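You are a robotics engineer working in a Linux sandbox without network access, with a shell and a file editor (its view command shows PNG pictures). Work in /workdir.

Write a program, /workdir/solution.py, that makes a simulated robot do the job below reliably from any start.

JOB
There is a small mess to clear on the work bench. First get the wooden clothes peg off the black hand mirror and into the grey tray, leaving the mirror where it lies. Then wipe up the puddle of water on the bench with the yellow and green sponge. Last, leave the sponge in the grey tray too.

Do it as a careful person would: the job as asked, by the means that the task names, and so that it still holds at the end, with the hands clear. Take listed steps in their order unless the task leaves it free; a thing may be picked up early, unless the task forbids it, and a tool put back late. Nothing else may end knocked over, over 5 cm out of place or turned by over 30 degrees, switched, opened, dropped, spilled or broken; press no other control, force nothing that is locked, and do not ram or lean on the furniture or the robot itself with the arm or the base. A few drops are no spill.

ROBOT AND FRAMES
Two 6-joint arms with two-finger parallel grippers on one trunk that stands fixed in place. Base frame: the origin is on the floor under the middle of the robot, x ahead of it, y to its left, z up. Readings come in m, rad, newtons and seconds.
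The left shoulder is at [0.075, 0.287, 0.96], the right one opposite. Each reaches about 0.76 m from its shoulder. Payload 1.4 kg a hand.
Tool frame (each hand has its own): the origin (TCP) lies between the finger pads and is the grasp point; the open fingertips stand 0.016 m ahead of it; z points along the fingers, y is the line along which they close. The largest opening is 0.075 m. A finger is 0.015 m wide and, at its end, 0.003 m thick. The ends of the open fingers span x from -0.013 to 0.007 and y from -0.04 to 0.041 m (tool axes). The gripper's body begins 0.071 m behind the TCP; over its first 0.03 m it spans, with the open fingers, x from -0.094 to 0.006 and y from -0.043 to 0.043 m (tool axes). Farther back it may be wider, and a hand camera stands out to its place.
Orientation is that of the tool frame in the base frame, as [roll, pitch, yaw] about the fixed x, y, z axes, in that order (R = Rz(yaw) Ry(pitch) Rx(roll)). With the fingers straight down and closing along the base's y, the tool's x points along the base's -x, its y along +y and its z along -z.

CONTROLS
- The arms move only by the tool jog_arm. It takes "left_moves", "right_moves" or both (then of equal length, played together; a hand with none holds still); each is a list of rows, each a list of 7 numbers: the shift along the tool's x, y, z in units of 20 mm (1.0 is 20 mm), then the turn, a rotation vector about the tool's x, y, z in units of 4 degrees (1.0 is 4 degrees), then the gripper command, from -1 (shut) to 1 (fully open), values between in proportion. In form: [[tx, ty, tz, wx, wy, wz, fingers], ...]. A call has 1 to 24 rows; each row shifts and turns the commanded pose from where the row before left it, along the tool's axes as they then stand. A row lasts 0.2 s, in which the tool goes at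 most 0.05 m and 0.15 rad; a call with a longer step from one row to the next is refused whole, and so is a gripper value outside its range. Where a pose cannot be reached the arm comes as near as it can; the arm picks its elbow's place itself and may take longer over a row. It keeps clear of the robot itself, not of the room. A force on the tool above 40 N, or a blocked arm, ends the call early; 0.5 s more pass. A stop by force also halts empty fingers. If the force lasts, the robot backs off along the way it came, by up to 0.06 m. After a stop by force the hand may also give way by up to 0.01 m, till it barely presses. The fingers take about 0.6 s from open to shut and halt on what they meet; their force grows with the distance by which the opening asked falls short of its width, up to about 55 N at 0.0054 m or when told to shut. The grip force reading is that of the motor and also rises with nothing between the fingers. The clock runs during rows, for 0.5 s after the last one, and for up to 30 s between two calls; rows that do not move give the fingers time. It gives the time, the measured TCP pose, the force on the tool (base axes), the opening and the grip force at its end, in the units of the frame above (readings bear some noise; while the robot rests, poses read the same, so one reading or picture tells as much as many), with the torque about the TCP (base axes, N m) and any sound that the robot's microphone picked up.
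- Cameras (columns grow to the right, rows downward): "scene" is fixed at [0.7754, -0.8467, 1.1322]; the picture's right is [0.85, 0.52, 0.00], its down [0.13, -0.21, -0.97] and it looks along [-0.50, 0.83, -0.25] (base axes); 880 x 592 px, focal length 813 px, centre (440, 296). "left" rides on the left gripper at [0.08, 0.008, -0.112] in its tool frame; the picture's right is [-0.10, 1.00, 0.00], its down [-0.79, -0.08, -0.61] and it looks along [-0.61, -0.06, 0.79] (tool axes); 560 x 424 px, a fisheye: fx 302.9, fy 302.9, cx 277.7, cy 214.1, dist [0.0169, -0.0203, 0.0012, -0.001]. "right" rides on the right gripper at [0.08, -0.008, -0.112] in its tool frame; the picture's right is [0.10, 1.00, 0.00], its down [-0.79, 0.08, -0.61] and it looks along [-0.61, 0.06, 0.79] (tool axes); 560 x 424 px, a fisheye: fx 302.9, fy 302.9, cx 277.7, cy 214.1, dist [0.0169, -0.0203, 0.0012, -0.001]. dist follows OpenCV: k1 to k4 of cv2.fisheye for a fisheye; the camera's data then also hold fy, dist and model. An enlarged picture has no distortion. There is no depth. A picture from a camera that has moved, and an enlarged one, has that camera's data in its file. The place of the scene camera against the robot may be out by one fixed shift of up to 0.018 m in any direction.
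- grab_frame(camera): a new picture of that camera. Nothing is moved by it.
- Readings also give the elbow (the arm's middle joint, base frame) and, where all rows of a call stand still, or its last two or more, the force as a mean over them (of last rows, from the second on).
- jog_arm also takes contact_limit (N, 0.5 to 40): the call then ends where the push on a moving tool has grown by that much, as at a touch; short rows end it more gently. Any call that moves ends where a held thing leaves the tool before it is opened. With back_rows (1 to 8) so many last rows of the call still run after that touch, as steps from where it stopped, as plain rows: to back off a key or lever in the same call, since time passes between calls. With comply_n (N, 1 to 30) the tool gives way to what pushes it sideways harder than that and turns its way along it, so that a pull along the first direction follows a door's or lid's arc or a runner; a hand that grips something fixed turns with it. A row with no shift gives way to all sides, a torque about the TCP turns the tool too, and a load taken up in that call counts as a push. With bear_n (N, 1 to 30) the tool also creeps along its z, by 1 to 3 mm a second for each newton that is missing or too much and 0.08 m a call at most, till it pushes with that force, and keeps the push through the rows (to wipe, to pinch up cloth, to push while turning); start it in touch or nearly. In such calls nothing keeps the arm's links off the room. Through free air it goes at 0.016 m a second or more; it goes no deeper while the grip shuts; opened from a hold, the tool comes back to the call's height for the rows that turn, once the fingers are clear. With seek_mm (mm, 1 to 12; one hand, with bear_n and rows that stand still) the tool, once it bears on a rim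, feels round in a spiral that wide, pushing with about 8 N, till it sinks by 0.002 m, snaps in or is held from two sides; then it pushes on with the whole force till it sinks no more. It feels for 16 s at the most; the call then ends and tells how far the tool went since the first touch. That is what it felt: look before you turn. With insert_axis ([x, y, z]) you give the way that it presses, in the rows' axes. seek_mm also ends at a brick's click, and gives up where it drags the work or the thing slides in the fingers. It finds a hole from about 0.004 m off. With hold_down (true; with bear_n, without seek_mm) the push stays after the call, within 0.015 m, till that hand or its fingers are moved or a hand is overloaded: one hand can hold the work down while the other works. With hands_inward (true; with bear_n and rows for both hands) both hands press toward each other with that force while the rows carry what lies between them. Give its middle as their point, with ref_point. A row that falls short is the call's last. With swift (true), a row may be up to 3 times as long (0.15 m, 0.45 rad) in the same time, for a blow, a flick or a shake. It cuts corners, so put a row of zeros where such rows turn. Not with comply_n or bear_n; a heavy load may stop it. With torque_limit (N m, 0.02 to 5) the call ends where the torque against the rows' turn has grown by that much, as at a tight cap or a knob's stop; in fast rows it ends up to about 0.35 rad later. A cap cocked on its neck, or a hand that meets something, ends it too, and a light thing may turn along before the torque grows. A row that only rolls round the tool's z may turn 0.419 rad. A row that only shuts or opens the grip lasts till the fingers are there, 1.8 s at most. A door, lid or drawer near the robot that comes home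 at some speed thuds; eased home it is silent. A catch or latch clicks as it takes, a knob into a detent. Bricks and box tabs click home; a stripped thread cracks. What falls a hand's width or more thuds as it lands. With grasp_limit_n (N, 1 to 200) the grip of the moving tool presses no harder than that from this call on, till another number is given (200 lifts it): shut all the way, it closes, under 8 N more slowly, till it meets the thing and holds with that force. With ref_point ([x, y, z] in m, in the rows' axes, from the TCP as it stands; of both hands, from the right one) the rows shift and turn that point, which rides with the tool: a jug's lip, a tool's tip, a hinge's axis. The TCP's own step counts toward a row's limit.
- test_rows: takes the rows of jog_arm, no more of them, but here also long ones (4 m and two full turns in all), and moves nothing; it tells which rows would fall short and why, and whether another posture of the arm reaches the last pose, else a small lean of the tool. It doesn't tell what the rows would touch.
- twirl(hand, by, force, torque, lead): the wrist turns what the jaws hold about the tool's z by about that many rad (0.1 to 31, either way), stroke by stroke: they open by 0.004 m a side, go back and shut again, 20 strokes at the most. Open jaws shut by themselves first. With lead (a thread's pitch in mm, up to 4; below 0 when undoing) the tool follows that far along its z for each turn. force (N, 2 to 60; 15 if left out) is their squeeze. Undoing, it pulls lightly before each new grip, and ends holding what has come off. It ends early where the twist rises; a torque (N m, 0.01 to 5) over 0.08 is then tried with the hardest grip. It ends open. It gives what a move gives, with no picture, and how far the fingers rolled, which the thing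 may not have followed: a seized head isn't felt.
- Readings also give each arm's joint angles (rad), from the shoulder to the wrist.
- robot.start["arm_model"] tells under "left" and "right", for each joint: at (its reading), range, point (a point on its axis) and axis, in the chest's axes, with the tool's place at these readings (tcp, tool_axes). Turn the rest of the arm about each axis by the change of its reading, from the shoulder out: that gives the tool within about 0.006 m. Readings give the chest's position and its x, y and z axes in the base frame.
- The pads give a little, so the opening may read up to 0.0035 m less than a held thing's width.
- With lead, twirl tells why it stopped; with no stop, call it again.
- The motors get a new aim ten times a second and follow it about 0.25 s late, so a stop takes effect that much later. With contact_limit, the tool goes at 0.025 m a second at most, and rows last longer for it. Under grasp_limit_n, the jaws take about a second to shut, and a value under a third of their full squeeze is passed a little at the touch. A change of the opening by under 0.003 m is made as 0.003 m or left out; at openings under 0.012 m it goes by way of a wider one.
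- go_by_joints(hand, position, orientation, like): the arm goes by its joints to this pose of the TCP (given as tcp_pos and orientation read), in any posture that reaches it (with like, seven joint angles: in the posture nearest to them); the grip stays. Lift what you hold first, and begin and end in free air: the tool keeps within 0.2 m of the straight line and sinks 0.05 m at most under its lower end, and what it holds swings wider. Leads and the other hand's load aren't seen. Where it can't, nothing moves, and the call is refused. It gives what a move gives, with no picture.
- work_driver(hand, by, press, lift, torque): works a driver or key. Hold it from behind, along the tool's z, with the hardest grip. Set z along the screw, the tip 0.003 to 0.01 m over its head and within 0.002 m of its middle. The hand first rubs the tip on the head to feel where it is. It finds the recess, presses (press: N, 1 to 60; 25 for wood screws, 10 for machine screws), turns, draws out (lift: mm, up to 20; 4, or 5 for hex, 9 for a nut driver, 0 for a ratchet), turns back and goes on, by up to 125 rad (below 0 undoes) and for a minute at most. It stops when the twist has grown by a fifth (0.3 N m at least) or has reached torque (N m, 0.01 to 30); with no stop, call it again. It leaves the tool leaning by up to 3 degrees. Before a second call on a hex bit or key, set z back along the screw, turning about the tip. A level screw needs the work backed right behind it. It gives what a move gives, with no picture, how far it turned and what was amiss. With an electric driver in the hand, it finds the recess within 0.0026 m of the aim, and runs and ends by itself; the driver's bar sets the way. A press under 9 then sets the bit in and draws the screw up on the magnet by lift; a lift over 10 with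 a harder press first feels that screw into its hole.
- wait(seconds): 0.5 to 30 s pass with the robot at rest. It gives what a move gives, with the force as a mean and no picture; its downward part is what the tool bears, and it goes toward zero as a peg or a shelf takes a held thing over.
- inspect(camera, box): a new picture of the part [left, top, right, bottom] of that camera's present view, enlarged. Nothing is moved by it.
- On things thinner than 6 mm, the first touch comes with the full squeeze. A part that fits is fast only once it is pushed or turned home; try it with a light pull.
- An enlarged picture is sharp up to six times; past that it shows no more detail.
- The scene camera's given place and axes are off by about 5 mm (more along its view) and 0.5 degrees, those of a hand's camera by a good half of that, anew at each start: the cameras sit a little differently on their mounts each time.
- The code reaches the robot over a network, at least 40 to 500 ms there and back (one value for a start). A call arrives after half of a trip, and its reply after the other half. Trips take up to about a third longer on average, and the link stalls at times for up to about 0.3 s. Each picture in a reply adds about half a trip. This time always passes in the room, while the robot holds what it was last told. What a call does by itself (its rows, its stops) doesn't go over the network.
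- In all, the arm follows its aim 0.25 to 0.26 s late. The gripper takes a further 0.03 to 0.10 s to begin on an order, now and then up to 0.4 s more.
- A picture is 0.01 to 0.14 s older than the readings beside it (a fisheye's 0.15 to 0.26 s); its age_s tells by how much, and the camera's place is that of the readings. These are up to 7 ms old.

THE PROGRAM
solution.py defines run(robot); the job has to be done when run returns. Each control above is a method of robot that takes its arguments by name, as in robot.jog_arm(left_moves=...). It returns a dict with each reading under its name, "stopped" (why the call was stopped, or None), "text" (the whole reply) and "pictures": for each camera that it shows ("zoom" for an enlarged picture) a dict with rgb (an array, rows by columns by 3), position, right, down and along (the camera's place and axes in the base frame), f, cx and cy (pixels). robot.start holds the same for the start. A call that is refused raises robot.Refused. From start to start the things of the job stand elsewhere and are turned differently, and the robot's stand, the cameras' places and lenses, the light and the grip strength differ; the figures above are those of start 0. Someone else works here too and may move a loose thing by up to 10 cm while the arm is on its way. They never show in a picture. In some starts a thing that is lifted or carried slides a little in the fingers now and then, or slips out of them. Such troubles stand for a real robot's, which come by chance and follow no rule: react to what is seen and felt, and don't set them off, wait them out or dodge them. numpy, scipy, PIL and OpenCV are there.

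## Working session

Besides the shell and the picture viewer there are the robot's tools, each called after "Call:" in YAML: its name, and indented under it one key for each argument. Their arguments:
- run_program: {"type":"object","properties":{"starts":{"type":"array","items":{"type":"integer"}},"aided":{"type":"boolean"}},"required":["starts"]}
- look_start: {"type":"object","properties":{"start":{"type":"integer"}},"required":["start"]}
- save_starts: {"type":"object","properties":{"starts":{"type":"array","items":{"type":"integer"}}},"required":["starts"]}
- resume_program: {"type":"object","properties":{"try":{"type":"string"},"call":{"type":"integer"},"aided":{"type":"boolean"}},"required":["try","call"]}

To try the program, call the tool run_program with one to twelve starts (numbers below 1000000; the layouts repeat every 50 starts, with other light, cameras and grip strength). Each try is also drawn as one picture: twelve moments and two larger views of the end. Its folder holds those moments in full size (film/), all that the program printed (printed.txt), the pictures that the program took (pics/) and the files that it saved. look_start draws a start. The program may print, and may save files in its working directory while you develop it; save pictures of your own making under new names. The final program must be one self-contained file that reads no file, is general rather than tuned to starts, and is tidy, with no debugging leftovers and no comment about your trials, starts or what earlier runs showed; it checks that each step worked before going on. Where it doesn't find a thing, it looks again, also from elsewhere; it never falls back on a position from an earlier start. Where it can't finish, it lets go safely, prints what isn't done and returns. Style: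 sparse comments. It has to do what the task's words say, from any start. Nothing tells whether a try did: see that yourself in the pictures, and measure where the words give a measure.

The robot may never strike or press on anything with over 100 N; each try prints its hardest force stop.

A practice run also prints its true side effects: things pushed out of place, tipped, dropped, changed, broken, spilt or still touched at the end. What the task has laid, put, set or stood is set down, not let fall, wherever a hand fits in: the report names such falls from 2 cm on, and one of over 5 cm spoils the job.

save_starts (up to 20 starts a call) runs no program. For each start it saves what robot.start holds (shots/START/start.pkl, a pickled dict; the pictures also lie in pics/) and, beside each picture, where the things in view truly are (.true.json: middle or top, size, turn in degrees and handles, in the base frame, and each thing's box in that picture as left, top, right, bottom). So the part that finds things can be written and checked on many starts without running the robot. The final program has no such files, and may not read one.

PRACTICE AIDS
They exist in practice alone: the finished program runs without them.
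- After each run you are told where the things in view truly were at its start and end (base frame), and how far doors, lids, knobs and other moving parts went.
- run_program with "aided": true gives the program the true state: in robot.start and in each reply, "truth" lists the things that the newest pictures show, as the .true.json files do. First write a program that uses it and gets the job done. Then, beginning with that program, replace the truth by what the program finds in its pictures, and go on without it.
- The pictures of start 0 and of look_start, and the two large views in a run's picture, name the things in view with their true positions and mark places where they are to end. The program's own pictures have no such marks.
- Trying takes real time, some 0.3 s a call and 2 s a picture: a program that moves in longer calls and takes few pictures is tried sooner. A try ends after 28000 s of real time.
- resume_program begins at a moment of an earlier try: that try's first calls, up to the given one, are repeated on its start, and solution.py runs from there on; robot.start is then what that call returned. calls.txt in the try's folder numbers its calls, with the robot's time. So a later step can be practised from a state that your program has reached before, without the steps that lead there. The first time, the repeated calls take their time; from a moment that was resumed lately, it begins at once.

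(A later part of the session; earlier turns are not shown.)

Call:
run_program:
  starts: [0]
  aided: true

```text
start 0: the program ran to its end; ended at 42 s after 52 calls; force stops 0; side effects: sponge was laid on the spill, not wiped over it; picture: runs/003_start0/film.png
truly, at the start (base frame, m): clothes peg middle [0.496, -0.2, 0.817], turned -90.0 degrees; tray middle [0.481, 0.242, 0.808], turned 106.0 degrees; sponge middle [0.599, -0.017, 0.816]; hand mirror middle [0.5, -0.2, 0.806], turned -90.0 degrees; labelled spray trigger middle [0.442, 0.167, 0.978], turned to -0.0 degrees (shut 0.0, open 22.0); labelled spray head middle [0.46, 0.174, 0.91], turned 23.0 degrees; labelled spray bottle middle [0.465, 0.177, 0.886], turned 23.0 degrees; beige jaw middle [0.504, -0.196, 0.817], turned to -0.0 degrees (shut 0.0, open 16.0)
truly, at the end (base frame, m): clothes peg middle [0.496, -0.2, 0.817], turned -90.0 degrees; tray middle [0.481, 0.242, 0.808], turned 106.0 degrees; sponge middle [0.599, -0.017, 0.816]; hand mirror middle [0.5, -0.2, 0.806], turned -90.0 degrees; labelled spray trigger middle [0.442, 0.167, 0.978], turned to -0.0 degrees (shut 0.0, open 22.0); labelled spray head middle [0.46, 0.174, 0.91], turned 23.0 degrees; beige jaw middle [0.504, -0.196, 0.817], turned to -0.0 degrees (shut 0.0, open 16.0); labelled spray bottle middle [0.465, 0.177, 0.886], turned 23.0 degrees; cleaning cloth middle [0.759, -0.288, 0.809], its own corners [[0.7, -0.189, 0.802], [0.699, -0.205, 0.807], [0.684, -0.204, 0.81], [0.709, -0.193, 0.816]], 29% lying open; cleaning cloth middle [0.739, -0.496, 0.806], its own corners [[0.686, -0.424, 0.802], [0.682, -0.435, 0.802], [0.682, -0.433, 0.806], [0.691, -0.426, 0.807]], 27% lying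 open
truly, parts that move: labelled spray trigger turns from 0 (shut) to 22 (open) degrees: -0 at the start, -0 to -0 on the way, -0 at the end; beige jaw turns from 0 (shut) to 16 (open) degrees: -0 at the start, -0 to -0 on the way, -0 at the end
one []
z+5 38.1 [0.4183, -0.3497, 0.8989] [-3.138, -0.005, 3.142] [-3.0, -0.4, -0.7] 0.0 None []
z+5 38.9 [0.4187, -0.3492, 0.9033] [-3.138, -0.007, -3.142] [-2.0, -0.2, -0.7] 0.0 None []
z+5 39.6 [0.4181, -0.3494, 0.9067] [-3.14, -0.012, -3.141] [-1.7, -1.5, -1.3] 0.0 None []
z+5 40.4 [0.4173, -0.3494, 0.91] [-3.14, -0.016, 3.141] [-4.8, -0.3, -2.1] 0.0 None []
z+5 41.1 [0.4182, -0.3494, 0.9161] [-3.14, -0.014, 3.141] [-0.4, 0.4, -2.1] 0.0 None []
up 42.1 [0.4187, -0.3497, 0.9962] [-3.14, 0.001, 3.14] [-8.9, 1.2, -4.7] 0.0749 None []
[{'name': 'clothes peg', 'centre': [0.496, -0.2, 0.817], 'size': [0.072, 0.007, 0.01], 'yaw': -90.0, 'tilt': 1, 'foot_top_z': [0.811, 0.822]}, {'name': 'tray', 'centre': [0.481, 0.242, 0.808], 'size': [0.255, 0.205, 0.016], 'yaw': 106.0, 'tilt': 0, 'foot_top_z': [0.8, 0.816]}, {'name': 'sponge', 'centre': [0.599, -0.017, 0.816], 'corners': [[0.653, -0.012, 0.817], [0.574, 0.031, 0.803], [0.545, -0.022, 0.817], [0.624, -0.065, 0.829]], 'top_z': 0.832}, {'name': 'hand mirror', 'centre': [0.5, -0.2, 0.806], 'size': [0.235, 0.115, 0.012], 'yaw': -90.0, 'tilt': 0, 'foot_top_z': [0.8, 0.812], 'handles': [[0.5, -0.129, 0.806]]}, {'name': 'labelled spray trigger', 'centre': [0.442, 0.167, 0.978], 'handles': [[0.437, 0.165, 0.97]], 'moves': 'turns', 'axis': [0.39, -0.92, 0.0], 'pivot': [0.446, 0.169, 0.995], 'now': -0.0, 'shut_open': [0.0, 22.0]}, {'name': 'labelled spray head', 'centre': [0.46, 0.174, 0.91], 'size': [0.064, 0.028, 0.197], 'yaw': 23.0, 'tilt': 0, 'foot_top_z': [0.812, 1.009]}, {'name':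 'beige jaw', 'centre': [0.504, -0.196, 0.817], 'moves': 'turns', 'axis': [0.0, -0.01, -1.0], 'pivot': [0.5, -0.205, 0.817], 'now': -0.0, 'shut_open': [0.0, 16.0]}, {'name': 'labelled spray bottle', 'centre': [0.465, 0.177, 0.886], 'size': [0.048, 0.047, 0.164], 'yaw': 23.0, 'tilt': 0, 'foot_top_z': [0.804, 0.968]}, {'name': 'cleaning cloth', 'centre': [0.759, -0.288, 0.809], 'corners': [[0.821, -0.379, 0.805], [0.816, -0.189, 0.802], [0.684, -0.204, 0.81], [0.702, -0.384, 0.82]], 'top_z': 0.829, 'own_corners': [[0.7, -0.189, 0.802], [0.699, -0.205, 0.807], [0.684, -0.204, 0.81], [0.709, -0.193, 0.816]], 'lies_open': 0.29}, {'name': 'cleaning cloth', 'centre': [0.739, -0.496, 0.806], 'corners': [[0.812, -0.443, 0.803], [0.686, -0.424, 0.802], [0.669, -0.545, 0.818], [0.791, -0.565, 0.801]], 'top_z': 0.827, 'own_corners': [[0.686, -0.424, 0.802], [0.682, -0.435, 0.802], [0.682, -0.433, 0.806], [0.691, -0.426, 0.807]], 'lies_open': 0.27}]
```

```bash
cd /workdir; ls runs/003_start0 runs/003_start0/pics; cut -c1-900 runs/003_start0/printed.txt | head -120; head -8 runs/003_start0/calls.txt
```

```text
runs/003_start0:
calls.txt
film
film.png
pics
printed.txt
solution.py

runs/003_start0/pics:
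000_left.json
000_left.png
000_right.json
000_right.png
000_scene.json
000_scene.png
036_right.json
036_right.png
037_zoom.json
037_zoom.png
038_zoom.json
038_zoom.png
/workdir/runs/003_start0 True 3.13.15 (main, Aug  5 2026, 12:25:43) [GCC 15.3.0] ['Refused', 'start']
start 0.0 [0.2639, -0.4582, 1.0035] [-3.132, 0.0, 3.138] [0.0, -0.2, 0.0] 0.0749 None ['scene', 'right', 'left']
zero 0.8 [0.2639, -0.4582, 1.0035] [-3.13, 0.0, 3.138] [-0.2, 0.4, 0.0] 0.0749 None []
clock: 0.8
left_tcp_pos: [0.2575, 0.0872, 1.0076]
left_orientation: [-3.135, -0.002, 3.136]
left_contact_force: [0.1, -0.7, 0.6]
left_mean force: [-0.35, -0.05, 0.19]
left_ft_torque: [0.01, 0.04, 0.01]
left_finger_gap: 0.0749
left_finger_force: 0.0
left_joint angles: [0.719, 0.194, 0.0, 1.504, 1.442, 1.564, 0.714]
left_elbow: [0.1129, 0.2529, 1.2188]
right_tcp_pos: [0.2639, -0.4582, 1.0035]
right_orientation: [-3.13, 0.0, 3.138]
right_contact_force: [-0.2, 0.4, 0.0]
right_mean force: [0.12, 0.17, -0.03]
right_ft_torque: [-0.01, -0.02, 0.01]
right_finger_gap: 0.0749
right_finger_force: 0.0
right_joint angles: [-0.562, 0.08, 0.0, 1.648, 1.407, 1.581, -0.56]
right_elbow: [0.0951, -0.322, 1.223]
right joints allow a turn about the tool's z of: [2.793, -1.396]
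chest position: [0.0, 0.0002, 0.96]
chest axes: [[1.0, 0.0, 0.0], [0.0, 1.0, 0.0], [0.0, 0.0, 1.0]] 0.7537581920623779
dict_keys(['stopped', 'text', 'clock', 'left_tcp_pos', 'left_orientation', 'left_contact_force', 'left_mean force', 'left_ft_torque', 'left_finger_gap', 'left_finger_force', 'left_joint angles', 'left_elbow', 'right_tcp_pos', 'right_orientation', 'right_contact_force', 'right_mean force', 'right_ft_torque', 'right_finger_gap', 'right_finger_force', 'right_joint angles', 'right_elbow', "right joints allow a turn about the tool's z of", 'chest position', 'chest axes', 'truth', 'pictures'])
zero 1.5 [0.2639, -0.4582, 1.0035] [-3.13, 0.0, 3.138] [1.2, 0.4, 0.1] 0.0749 None []
zero 2.3 [0.2639, -0.4582, 1.0035] [-3.13, 0.0, 3.138] [0.6, 0.0, 0.4] 0.0749 None []
zero 3.0 [0.2639, -0.4582, 1.0035] [-3.132, 0.0, 3.138] [-0.1, -0.1, -0.4] 0.0749 None []
y+0.2 5.6 [0.2641, -0.2587, 0.9988] [-3.14, -0.006, 3.14] [-0.9, -1.3, -1.5] 0.0749 None []
wait 7.1 [0.2641, -0.2586, 0.9988] [-3.14, -0.006, 3.14] [-0.4, -1.2, -0.6] 0.0749 None []
x+0.16 9.3 [0.4108, -0.2551, 1.0015] [-3.138, 0.007, 3.136] [-6.6, -0.2, -3.2] 0.0749 None []
wait 10.8 [0.4109, -0.2552, 1.0015] [-3.138, 0.007, 3.136] [-6.0, 0.3, -2.6] 0.0749 None []
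z-2mm 11.6 [0.4111, -0.2552, 1.0015] [-3.14, 0.009, 3.136] [-2.7, -0.1, -0.5] 0.0749 None []
z-2mm 12.4 [0.4106, -0.2558, 0.9993] [-3.138, 0.005, 3.136] [1.6, 0.9, 1.3] 0.0749 None []
z-2mm 13.1 [0.4094, -0.2559, 0.9948] [-3.138, -0.003, 3.136] [1.8, 0.8, 0.9] 0.0749 None []
z-2mm 13.9 [0.409, -0.2565, 0.9909] [-3.136, -0.007, 3.136] [2.3, 0.7, 1.8] 0.0749 None []
z-2mm 14.6 [0.4093, -0.256, 0.9888] [-3.136, -0.007, 3.136] [8.8, 0.3, 3.0] 0.0749 None []
z-2mm 15.4 [0.4091, -0.2564, 0.9863] [-3.137, -0.01, 3.136] [4.0, 1.9, 1.8] 0.0749 None []
z+2mm 16.1 [0.409, -0.2566, 0.9864] [-3.137, -0.01, 3.136] [4.8, 1.4, 1.4] 0.0749 None []
z+2mm 16.9 [0.4086, -0.2569, 0.9864] [-3.137, -0.012, 3.136] [-4.9, -0.1, -3.9] 0.0749 None []
z+2mm 17.7 [0.4081, -0.2568, 0.9881] [-3.137, -0.012, 3.136] [-0.8, 1.0, -1.7] 0.0749 None []
z+2mm 18.4 [0.4085, -0.2569, 0.99] [-3.137, -0.01, 3.136] [-2.0, -0.2, -2.4] 0.0749 None []
z+2mm 19.2 [0.4088, -0.2567, 0.9946] [-3.137, -0.006, 3.136] [-2.6, 0.7, -2.6] 0.0749 None []
z+2mm 19.9 [0.4088, -0.2569, 0.9976] [-3.138, -0.004, 3.136] [-0.9, -0.2, -0.9] 0.0749 None []
y+2mm 20.7 [0.4092, -0.2553, 0.9975] [-3.138, -0.002, 3.14] [3.2, -0.5, 1.0] 0.0749 None []
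y+2mm 21.4 [0.4091, -0.2554, 0.9976] [-3.136, -0.002, 3.14] [-0.7, -0.2, -1.1] 0.0749 None []
y+2mm 22.2 [0.4086, -0.2537, 0.9974] [-3.136, -0.002, 3.14] [-0.1, -0.1, -0.7] 0.0749 None []
y+2mm 22.9 [0.4086, -0.2518, 0.9974] [-3.136, -0.002, -3.142] [-1.5, -0.4, -1.2] 0.0749 None []
y+2mm 23.7 [0.4082, -0.2499, 0.9974] [-3.136, -0.002, -3.142] [-0.7, -0.2, -1.0] 0.0749 None []
y-2mm 24.5 [0.4082, -0.2508, 0.9977] [-3.136, -0.002, 3.14] [-0.8, -0.3, -1.7] 0.0749 None []
y-2mm 25.2 [0.4085, -0.2512, 0.9975] [-3.136, -0.002, 3.14] [-0.4, 0.6, -1.5] 0.0749 None []
y-2mm 26.0 [0.4082, -0.2524, 0.9977] [-3.136, -0.003, 3.14] [0.1, 0.5, -1.7] 0.0749 None []
y-2mm 26.7 [0.4087, -0.2539, 0.9976] [-3.136, -0.002, 3.138] [0.9, 0.8, 0.5] 0.0749 None []
y-2mm 27.5 [0.4089, -0.2565, 0.9976] [-3.136, -0.002, 3.138] [2.6, 0.4, 0.3] 0.0749 None []
taken dict_keys(['stopped', 'text', 'taken', 'truth', 'pictures']) 1.05126953125
2.63 times; it has an f, cx and cy of its own {'position': array([ 0.33  , -0.2631,  1.1105]), 'right': array([-0.0938,  0.9956, -0.0053]), 'down': array([0.7896, 0.0776, 0.6087]), 'along': array([ 0.6064,  0.053 , -0.7935]), 'f': 795.8, 'cx': 272.9, 'cy': 248.2, 'age_s': 0.2, 'rgb': (560, 560, 3)}
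2.59 times; it has an f, cx and cy of its own {'position': array([ 0.7754, -0.8467,  1.1322]), 'right': array([0.855 , 0.5186, 0.    ]), 'down': array([ 0.1278, -0.2106, -0.9692]), 'along': array([-0.5026,  0.8287, -0.2463]), 'f': 2104.9, 'cx': 0.0, 'cy': -63.8, 'age_s': 0.027, 'rgb': (592, 880, 3)}
{'stopped': None, 'text': 'right hand would fall short: row 1 (row 1: joint 4 at its end (1 is at the shoulder); short by 0.191 m and 0.0 rad; no clear posture reaches the last pose from here)', 'right hand would fall short': 'row 1 (row 1: joint 4 at its end (1 is at the shoulder); short by 0.191 m and 0.0 rad; no clear posture reaches the last pose from here)', 'truth': [{'name': 'clothes peg', 'centre': [0.496, -0.2, 0.817], 'size': [0.072, 0.007, 0.01], 'yaw': -90.0, 'tilt': 1, 'foot_top_z': [0.811, 0.822]}, {'name': 'tray', 'centre': [0.481, 0.242, 0.808], 'size': [0.255, 0.205, 0.016], 'yaw': 106.0, 'tilt': 0, 'foot_top_z': [0.8, 0.816]}, {'name': 'sponge', 'centre': [0.599, -0.017, 0.816], 'corners': [[0.653, -0.012, 0.817], [0.574, 0.031, 0.803], [0.545, -0.022, 0.817], [0.624, -0.065, 0.829]], 'top_z': 0.832}, {'name': 'hand mirror', 'centre': [0.5, -0.2, 0.806], 'size': [0.235,
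joints 28.8 [0.4228, -0.3501, 0.9048] [-3.133, 0.014, 3.138] [1.4, 0.4, 2.5] 0.0749 None []
touch 29.8 [0.4193, -0.3492, 0.8995] [-3.136, 0.002, 3.142] [-3.1, -0.1, -1.6] 0.0 stopped in row 1 (right hand): the force on the tool changed by as much as was asked; the commanded pose now lies on the row's line, as far along as the tool got []
clock: 29.8
left_tcp_pos: [0.2575, 0.0872, 1.0076]
left_orientation: [-3.135, -0.002, 3.136]
left_contact_force: [0.1, -0.5, -0.2]
left_ft_torque: [-0.01, 0.0, -0.01]
left_finger_gap: 0.0749
left_finger_force: 0.1
left_joint angles: [0.719, 0.194, 0.0, 1.504, 1.442, 1.564, 0.714]
left_elbow: [0.1129, 0.2529, 1.2188]
right_tcp_pos: [0.4193, -0.3492, 0.8995]
right_orientation: [-3.136, 0.002, 3.142]
right_contact_force: [-3.1, -0.1, -1.6]
right_ft_torque: [-0.03, 0.0, 0.04]
right_finger_gap: 0.0
right_finger_force: 41.0
right_joint angles: [-0.12, 0.548, 0.0, 1.443, 1.147, 1.574, -0.12]
right_elbow: [0.217, -0.319, 1.1851]
right joints allow a turn about the tool's z of: [2.269, -1.92]
chest position: [0.0, 0.0002, 0.96]
chest axes: [[1.0, 0.0, 0.0], [0.0, 1.0, 0.0], [0.0, 0.0, 1.0]]
stopped in row 1 (right hand): the force on the tool changed by as much as was asked; the commanded pose now lies on the row's line, as far along as the tool got
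zero 30.6 [0.4186, -0.35, 0.9] [-3.138, 0.0, 3.14] [-3.0, -0.3, -0.7] 0.0 None []
zero 31.3 [0.4186, -0.35, 0.9] [-3.138, 0.0, 3.14] [-2.2, 0.1, -1.2] 0.0 None []
zero 32.1 [0.4187, -0.35, 0.9001] [-3.138, 0.0, 3.14] [-3.6, 0.6, -2.3] 0.0 None []
z-5 32.8 [0.4209, -0.35, 0.8993] [-3.137, 0.009, 3.142] [1.0, -0.6, 1.2] 0.0 None []
z-5 33.6 [0.421, -0.3505, 0.8966] [-3.137, 0.01, 3.14] [1.2, -1.0, 2.1] 0.0 None []
z-5 34.3 [0.42, -0.3501, 0.8919] [-3.137, 0.009, 3.14] [-3.0, 0.9, 0.6] 0.0 None []
z-5 35.1 [0.4202, -0.3501, 0.8882] [-3.137, 0.01, 3.14] [0.1, -0.2, 1.0] 0.0 None []
z+5 35.9 [0.4187, -0.3499, 0.8885] [-3.138, 0.004, 3.14] [-3.6, 0.2, -0.2] 0.0 None []
z+5 36.6 [0.4171, -0.3494, 0.8909] [-3.138, -0.003, 3.142] [-2.4, 0.1, -0.8] 0.0 None []
z+5 37.4 [0.4181, -0.3494, 0.8953] [-3.138, -0.003, 3.142] [-3.6, 0.1, -1.0] 0.0 None []
z+5 38.1 [0.4183, -0.3497, 0.8989] [-3.138, -0.005, 3.142] [-3.0, -0.4, -0.7] 0.0 None []
z+5 38.9 [0.4187, -0.3492, 0.9033] [-3.138, -0.007, -3.142] [-2.0, -0.2, -0.7] 0.0 None []
z+5 39.6 [0.4181, -0.3494, 0.9067] [-3.14, -0.012, -3.141] [-1.7, -1.5, -1.3] 0.0 None []
z+5 40.4 [0.4173, -0.3494, 0.91] [-3.14, -0.016, 3.141] [-4.8, -0.3, -2.1] 0.0 None []
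z+5 41.1 [0.4182, -0.3494, 0.9161] [-3.14, -0.014, 3.141] [-0.4, 0.4, -2.1] 0.0 None []
up 42.1 [0.4187, -0.3497, 0.9962] [-3.14, 0.001, 3.14] [-8.9, 1.2, -4.7] 0.0749 None []
[{'name': 'clothes peg', 'centre': [0.496, -0.2, 0.817], 'size': [0.072, 0.007, 0.01], 'yaw': -90.0, 'tilt': 1, 'foot_top_z': [0.811, 0.822]}, {'name': 'tray', 'centre': [0.481, 0.242, 0.808], 'size': [0.255, 0.205, 0.016], 'yaw': 106.0, 'tilt': 0, 'foot_top_z': [0.8, 0.816]}, {'name': 'sponge', 'centre': [0.599, -0.017, 0.816], 'corners': [[0.653, -0.012, 0.817], [0.574, 0.031, 0.803], [0.545, -0.022, 0.817], [0.624, -0.065, 0.829]], 'top_z': 0.832}, {'name': 'hand mirror', 'centre': [0.5, -0.2, 0.806], 'size': [0.235, 0.115, 0.012], 'yaw': -90.0, 'tilt': 0, 'foot_top_z': [0.8, 0.812], 'handles': [[0.5, -0.129, 0.806]]}, {'name': 'labelled spray trigger', 'centre': [0.442, 0.167, 0.978], 'handles': [[0.437, 0.165, 0.97]], 'moves': 'turns', 'axis': [0.39, -0.92, 0.0], 'pivot': [0.446, 0.169, 0.995], 'now': -0.0, 'shut_open': [0.0, 22.0]}, {'name': 'labelled spray head', 'centre': [0.46, 
1 0.8 s jog_arm
2 1.5 s jog_arm
3 2.3 s jog_arm
4 3.0 s jog_arm
5 5.6 s jog_arm
6 7.1 s wait
7 9.3 s jog_arm
8 10.8 s wait
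```

```bash
cd /workdir; python3 -c "
import cv2,numpy as np
p='runs/003_start0/pics/'
a=cv2.imread(p+'036_right.png');b=cv2.imread(p+'037_zoom.png');c=cv2.imread(p+'038_zoom.png')
pad=lambda x: np.pad(x,((0,592-x.shape[0]),(0,0),(0,0)))
cv2.imwrite('tmp/m0.png',np.hstack([pad(a),pad(b),c]))"
```

```text
(no output)
```

View /workdir/tmp/m0.png

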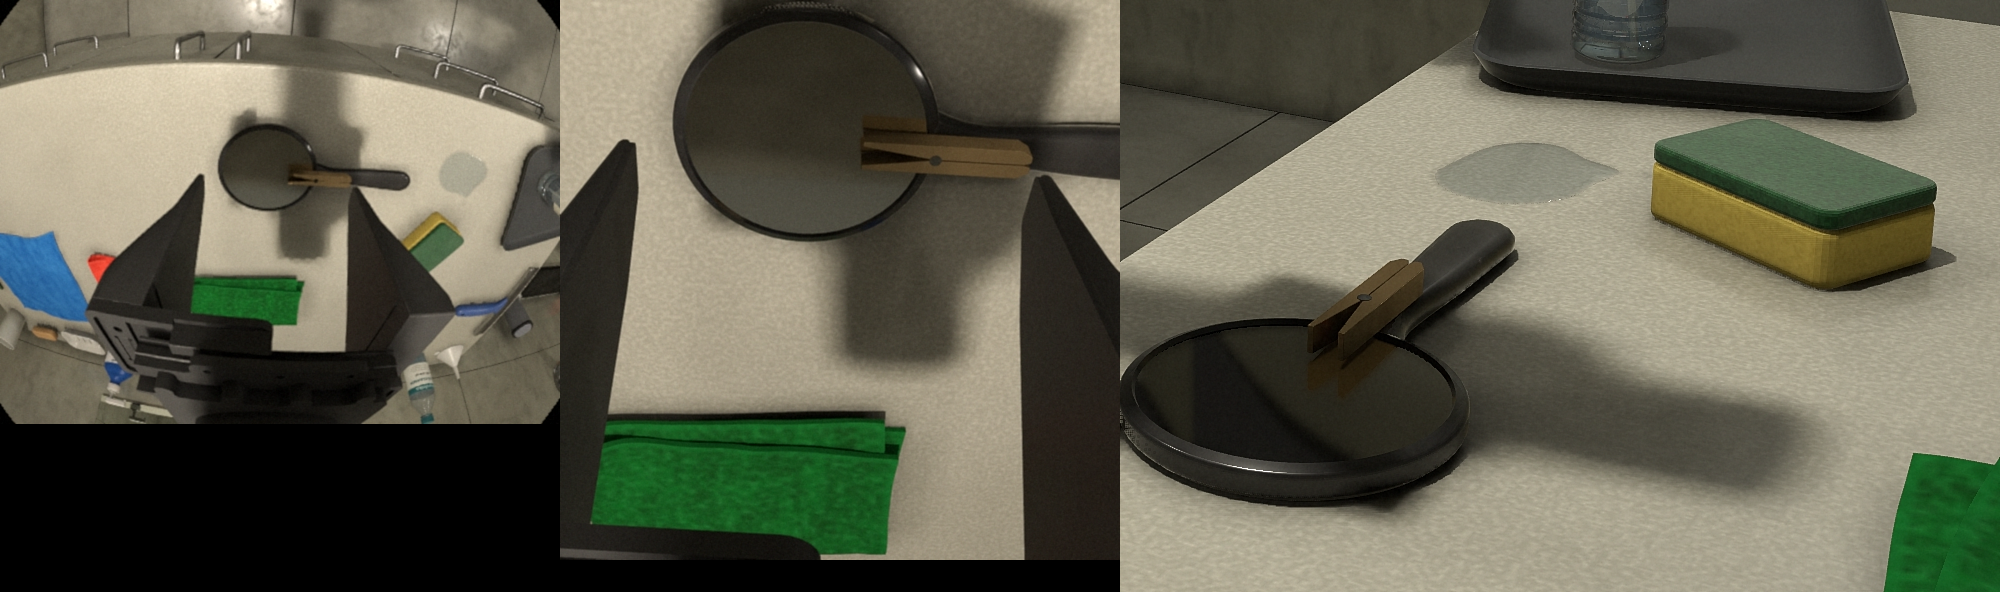

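```bash
mkdir -p /workdir/dev; cd /workdir; cat > dev/lib.py <<'E'
import numpy as np, pickle, cv2
from scipy.spatial.transform import Rotation as Rot
np.set_printoptions(precision=4,suppress=True,linewidth=170)
def rv(v): return Rot.from_rotvec(v).as_matrix()
def log(R): return Rot.from_matrix(R).as_rotvec()
def rz(a): return rv([0,0,a])
DOWN=np.diag([-1.,1,-1])
def ori(yaw,pitch=0,roll=0):
    """yaw: heading the camera looks; pitch>0 fingers point forward; roll>0 fingers point left"""
    return rz(yaw)@rv([0,-pitch,0])@rv([roll,0,0])@DOWN
L1,L2A,L2B,L3,LZ,LX=0.264,0.245,0.06,0.074,0.1664,0.044
L2=np.hypot(L2A,L2B); BEND=np.arctan2(L2B,L2A)
RNG=np.array([[-2.58,3.0],[-1.535,2.059],[0.035,3.054],[-1.535,1.535],[0.035,3.106],[-2.059,2.059]])
def ik(side,p,R):
    s=1 if side=='left' else -1
    b=np.array([0.06,0.3*s,0.96]); W=p-LZ*R[:,2]-LX*R[:,0]; d=W-b
    az=np.arctan2(d[1],d[0]); er=np.array([np.cos(az),np.sin(az),0]); n=np.array([-er[1],er[0],0])
    z=R[:,2]; a=np.arctan2(z@er,z[2])
    if a<0: a+=2*np.pi
    r=d@er-0.02-L3*np.sin(a); h=d[2]-L3*np.cos(a); D=np.hypot(r,h)
    c=(D*D-L1*L1-L2*L2)/(2*L1*L2)
    if abs(c)>1: return None,D
    e=np.arccos(c); q2=np.arctan2(r,h)-np.arctan2(L2*np.sin(e),L1+L2*np.cos(e)); q3=e+BEND; q4=a-q2-q3
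    a5=-np.cos(a)*er+np.sin(a)*np.array([0,0,1.])
    q5=np.arcsin(z@n); x0=-a5; q6=np.arctan2(np.cross(x0,R[:,0])@z,x0@R[:,0])
    return np.array([-s*az,q2,q3,q4,np.pi/2+s*q5,-s*q6]),D
def ok(side,p,R,m=0.05,dmax=0.508):
    q,D=ik(side,p,R)
    return q is not None and D<dmax and (q>RNG[:,0]+m).all() and (q<RNG[:,1]-m).all()
class Arm:
    def __init__(s,robot,side):
        s.rb=robot; s.side=side; s.g=1.; s.take(robot.start); s.cp,s.cR=s.p.copy(),s.R.copy()
    def take(s,r):
        s.r=r; s.p=np.array(r[s.side+'_tcp_pos']); s.R=Rot.from_euler('xyz',r[s.side+'_orientation']).as_matrix()
        s.F=np.array(r[s.side+'_contact_force']); s.gap=r[s.side+'_finger_gap']; s.q=np.array(r[s.side+'_joint angles'])[[0,1,3,4,5,6]]
        return r
    def joints(s,p,R):
        q,_=ik(s.side,np.array(p),R)
        r=s.rb.go_by_joints(hand=s.side,position=[float(v) for v in p],orientation=[float(v) for v in Rot.from_matrix(R).as_euler('xyz')],like=[float(v) for v in np.insert(q,2,0)])
        s.cp,s.cR=np.array(p,float),R.copy(); return s.take(r)
    def rows(s,way,step=0.03,g=None):
        if g is not None: s.g=g
        rows=[]; p,R=s.cp,s.cR
        for p1,R1 in way:
            p1=np.array(p1,float); R1=R if R1 is None else R1
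            w=log(R.T@R1); n=int(max(1,np.ceil(np.linalg.norm(p1-p)/step),np.ceil(np.linalg.norm(w)/0.12))); d=(p1-p)/n
            for i in range(n):
                rows.append([*map(float,R.T@d/0.02),*map(float,w/n/np.radians(4)),float(s.g)]); R=R@rv(w/n)
            p=p1
        s.cp,s.cR=p,R
        return rows
    def path(s,way,step=0.03,g=None,**kw):
        rows=s.rows(way,step,g)
        for i in range(0,len(rows),24):
            r=s.take(s.rb.jog_arm(**{s.side+'_moves':rows[i:i+24]},**kw))
            if r['stopped']: print('STOP',r['stopped']); break
        return r
    def move(s,p,R=None,**kw): return s.path([(p,R)],**kw)
    def grip(s,g,**kw):
        s.g=g; return s.take(s.rb.jog_arm(**{s.side+'_moves':[[0,0,0,0,0,0,float(g)]]},**kw))
    def reach(s,p,R=None,tol=0.0015,n=4,**kw):
        p=np.array(p,float); s.move(p,R,**kw)
        for i in range(n):
            e=p-s.p
            if np.linalg.norm(e)<tol: break
            s.move(s.cp+e)
    def show(s,tag): print(tag,s.r['clock'],'p',s.p,'lag',np.round((s.cp-s.p)*1000,1),'rot',np.round(np.degrees(log(s.cR@s.R.T)),1),'F',s.F,'gap',s.gap,s.r[s.side+'_finger_force'])
def thing(r,name):
    for t in r['truth']:
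        if t['name']==name: return t
E
cat > tmp/t.py <<'E'
import sys; sys.path.insert(0,'dev'); sys.path.insert(0,'tmp')
from lib import *; from kin import Kin
d=pickle.load(open('shots/0/start.pkl','rb'))
for side in ['left','right']:
    k=Kin(d,side)
    for q in ([.3,.5,1.2,.9,1.2,.7],[-.3,.9,1.,.6,1.9,-1.7]):
        p,R,_,_=k.fk(np.array(q)); print(ik(side,p,R))
E
python3 tmp/t.py
cat > solution.py <<'E'
import sys; sys.path.insert(0,'/workdir/dev')
from lib import *
def run(robot):
    T={t['name']:t for t in robot.start['truth']}
    my=T['hand mirror']['centre'][1]; mx=T['hand mirror']['centre'][0]
    out=[]; D=np.radians
    for side in ['right','left']:
        a=Arm(robot,side); home=a.p.copy()
        sg=1 if side=='right' else -1
        y0=my+(0.05 if side=='right' else 0.14)
        poses=[((0.33,y0,1.04),0,0,0),((0.40,y0,1.0),0,0,0),((0.42,y0,0.95),0,10,0),((0.42,y0,0.95),30*sg,10,0),((0.42,y0,0.95),-20*sg,10,0),
               ((0.40,y0,0.90),0,0,0),((0.48,y0,0.92),0,25,0),((0.45,y0,0.90),20*sg,35,0),((0.42,y0,0.92),0,10,15*sg),((0.42,y0,0.92),0,10,-15*sg)]
        if side=='right': poses+=[((mx,my-0.03,0.92),80,0,0),((mx,my-0.03,0.87),90,0,0),((mx,my-0.01,0.85),90,10,0),((0.5,my+0.1,0.92),100,0,-20),((0.5,my+0.15,0.93),-60,0,30)]
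        else: poses+=[((0.48,my+0.2,0.92),-90,10,10),((0.5,my+0.15,0.90),-100,15,20),((0.46,my+0.1,0.89),-60,30,0),((0.40,my+0.2,0.87),-30,0,0)]
        first=True
        for p,yw,pt,rl in poses:
            R=ori(D(yw),D(pt),D(rl)); p=np.array(p)
            if not ok(side,p,R): print('skip',side,p,yw,pt,rl); continue
            if first: a.joints(p,R); first=False
            else: a.move(p,R)
            a.show(side)
            robot.wait(seconds=0.5)
            r=robot.grab_frame(camera=side)
            out.append(dict(side=side,p=a.p,R=a.R,q=a.q,cp=a.cp,pic=r['pictures'][side]))
        a.move(a.p+[0,0,0.08]); a.joints(home,DOWN)
    pickle.dump((T,out),open('cal.pkl','wb'))
E
```

```text
(array([0.2996, 0.4996, 1.2005, 0.9002, 1.1998, 0.6997]), np.float64(0.45789469645207354))
(array([-0.3005,  0.8999,  1.0004,  0.5998,  1.8998, -1.7004]), np.float64(0.47941588882578545))
(array([0.3003, 0.5002, 1.1995, 0.9003, 1.2001, 0.7003]), np.float64(0.45801894018015854))
(array([-0.2995,  0.8995,  1.001 ,  0.5998,  1.9003, -1.6995]), np.float64(0.4793580664873673))
```

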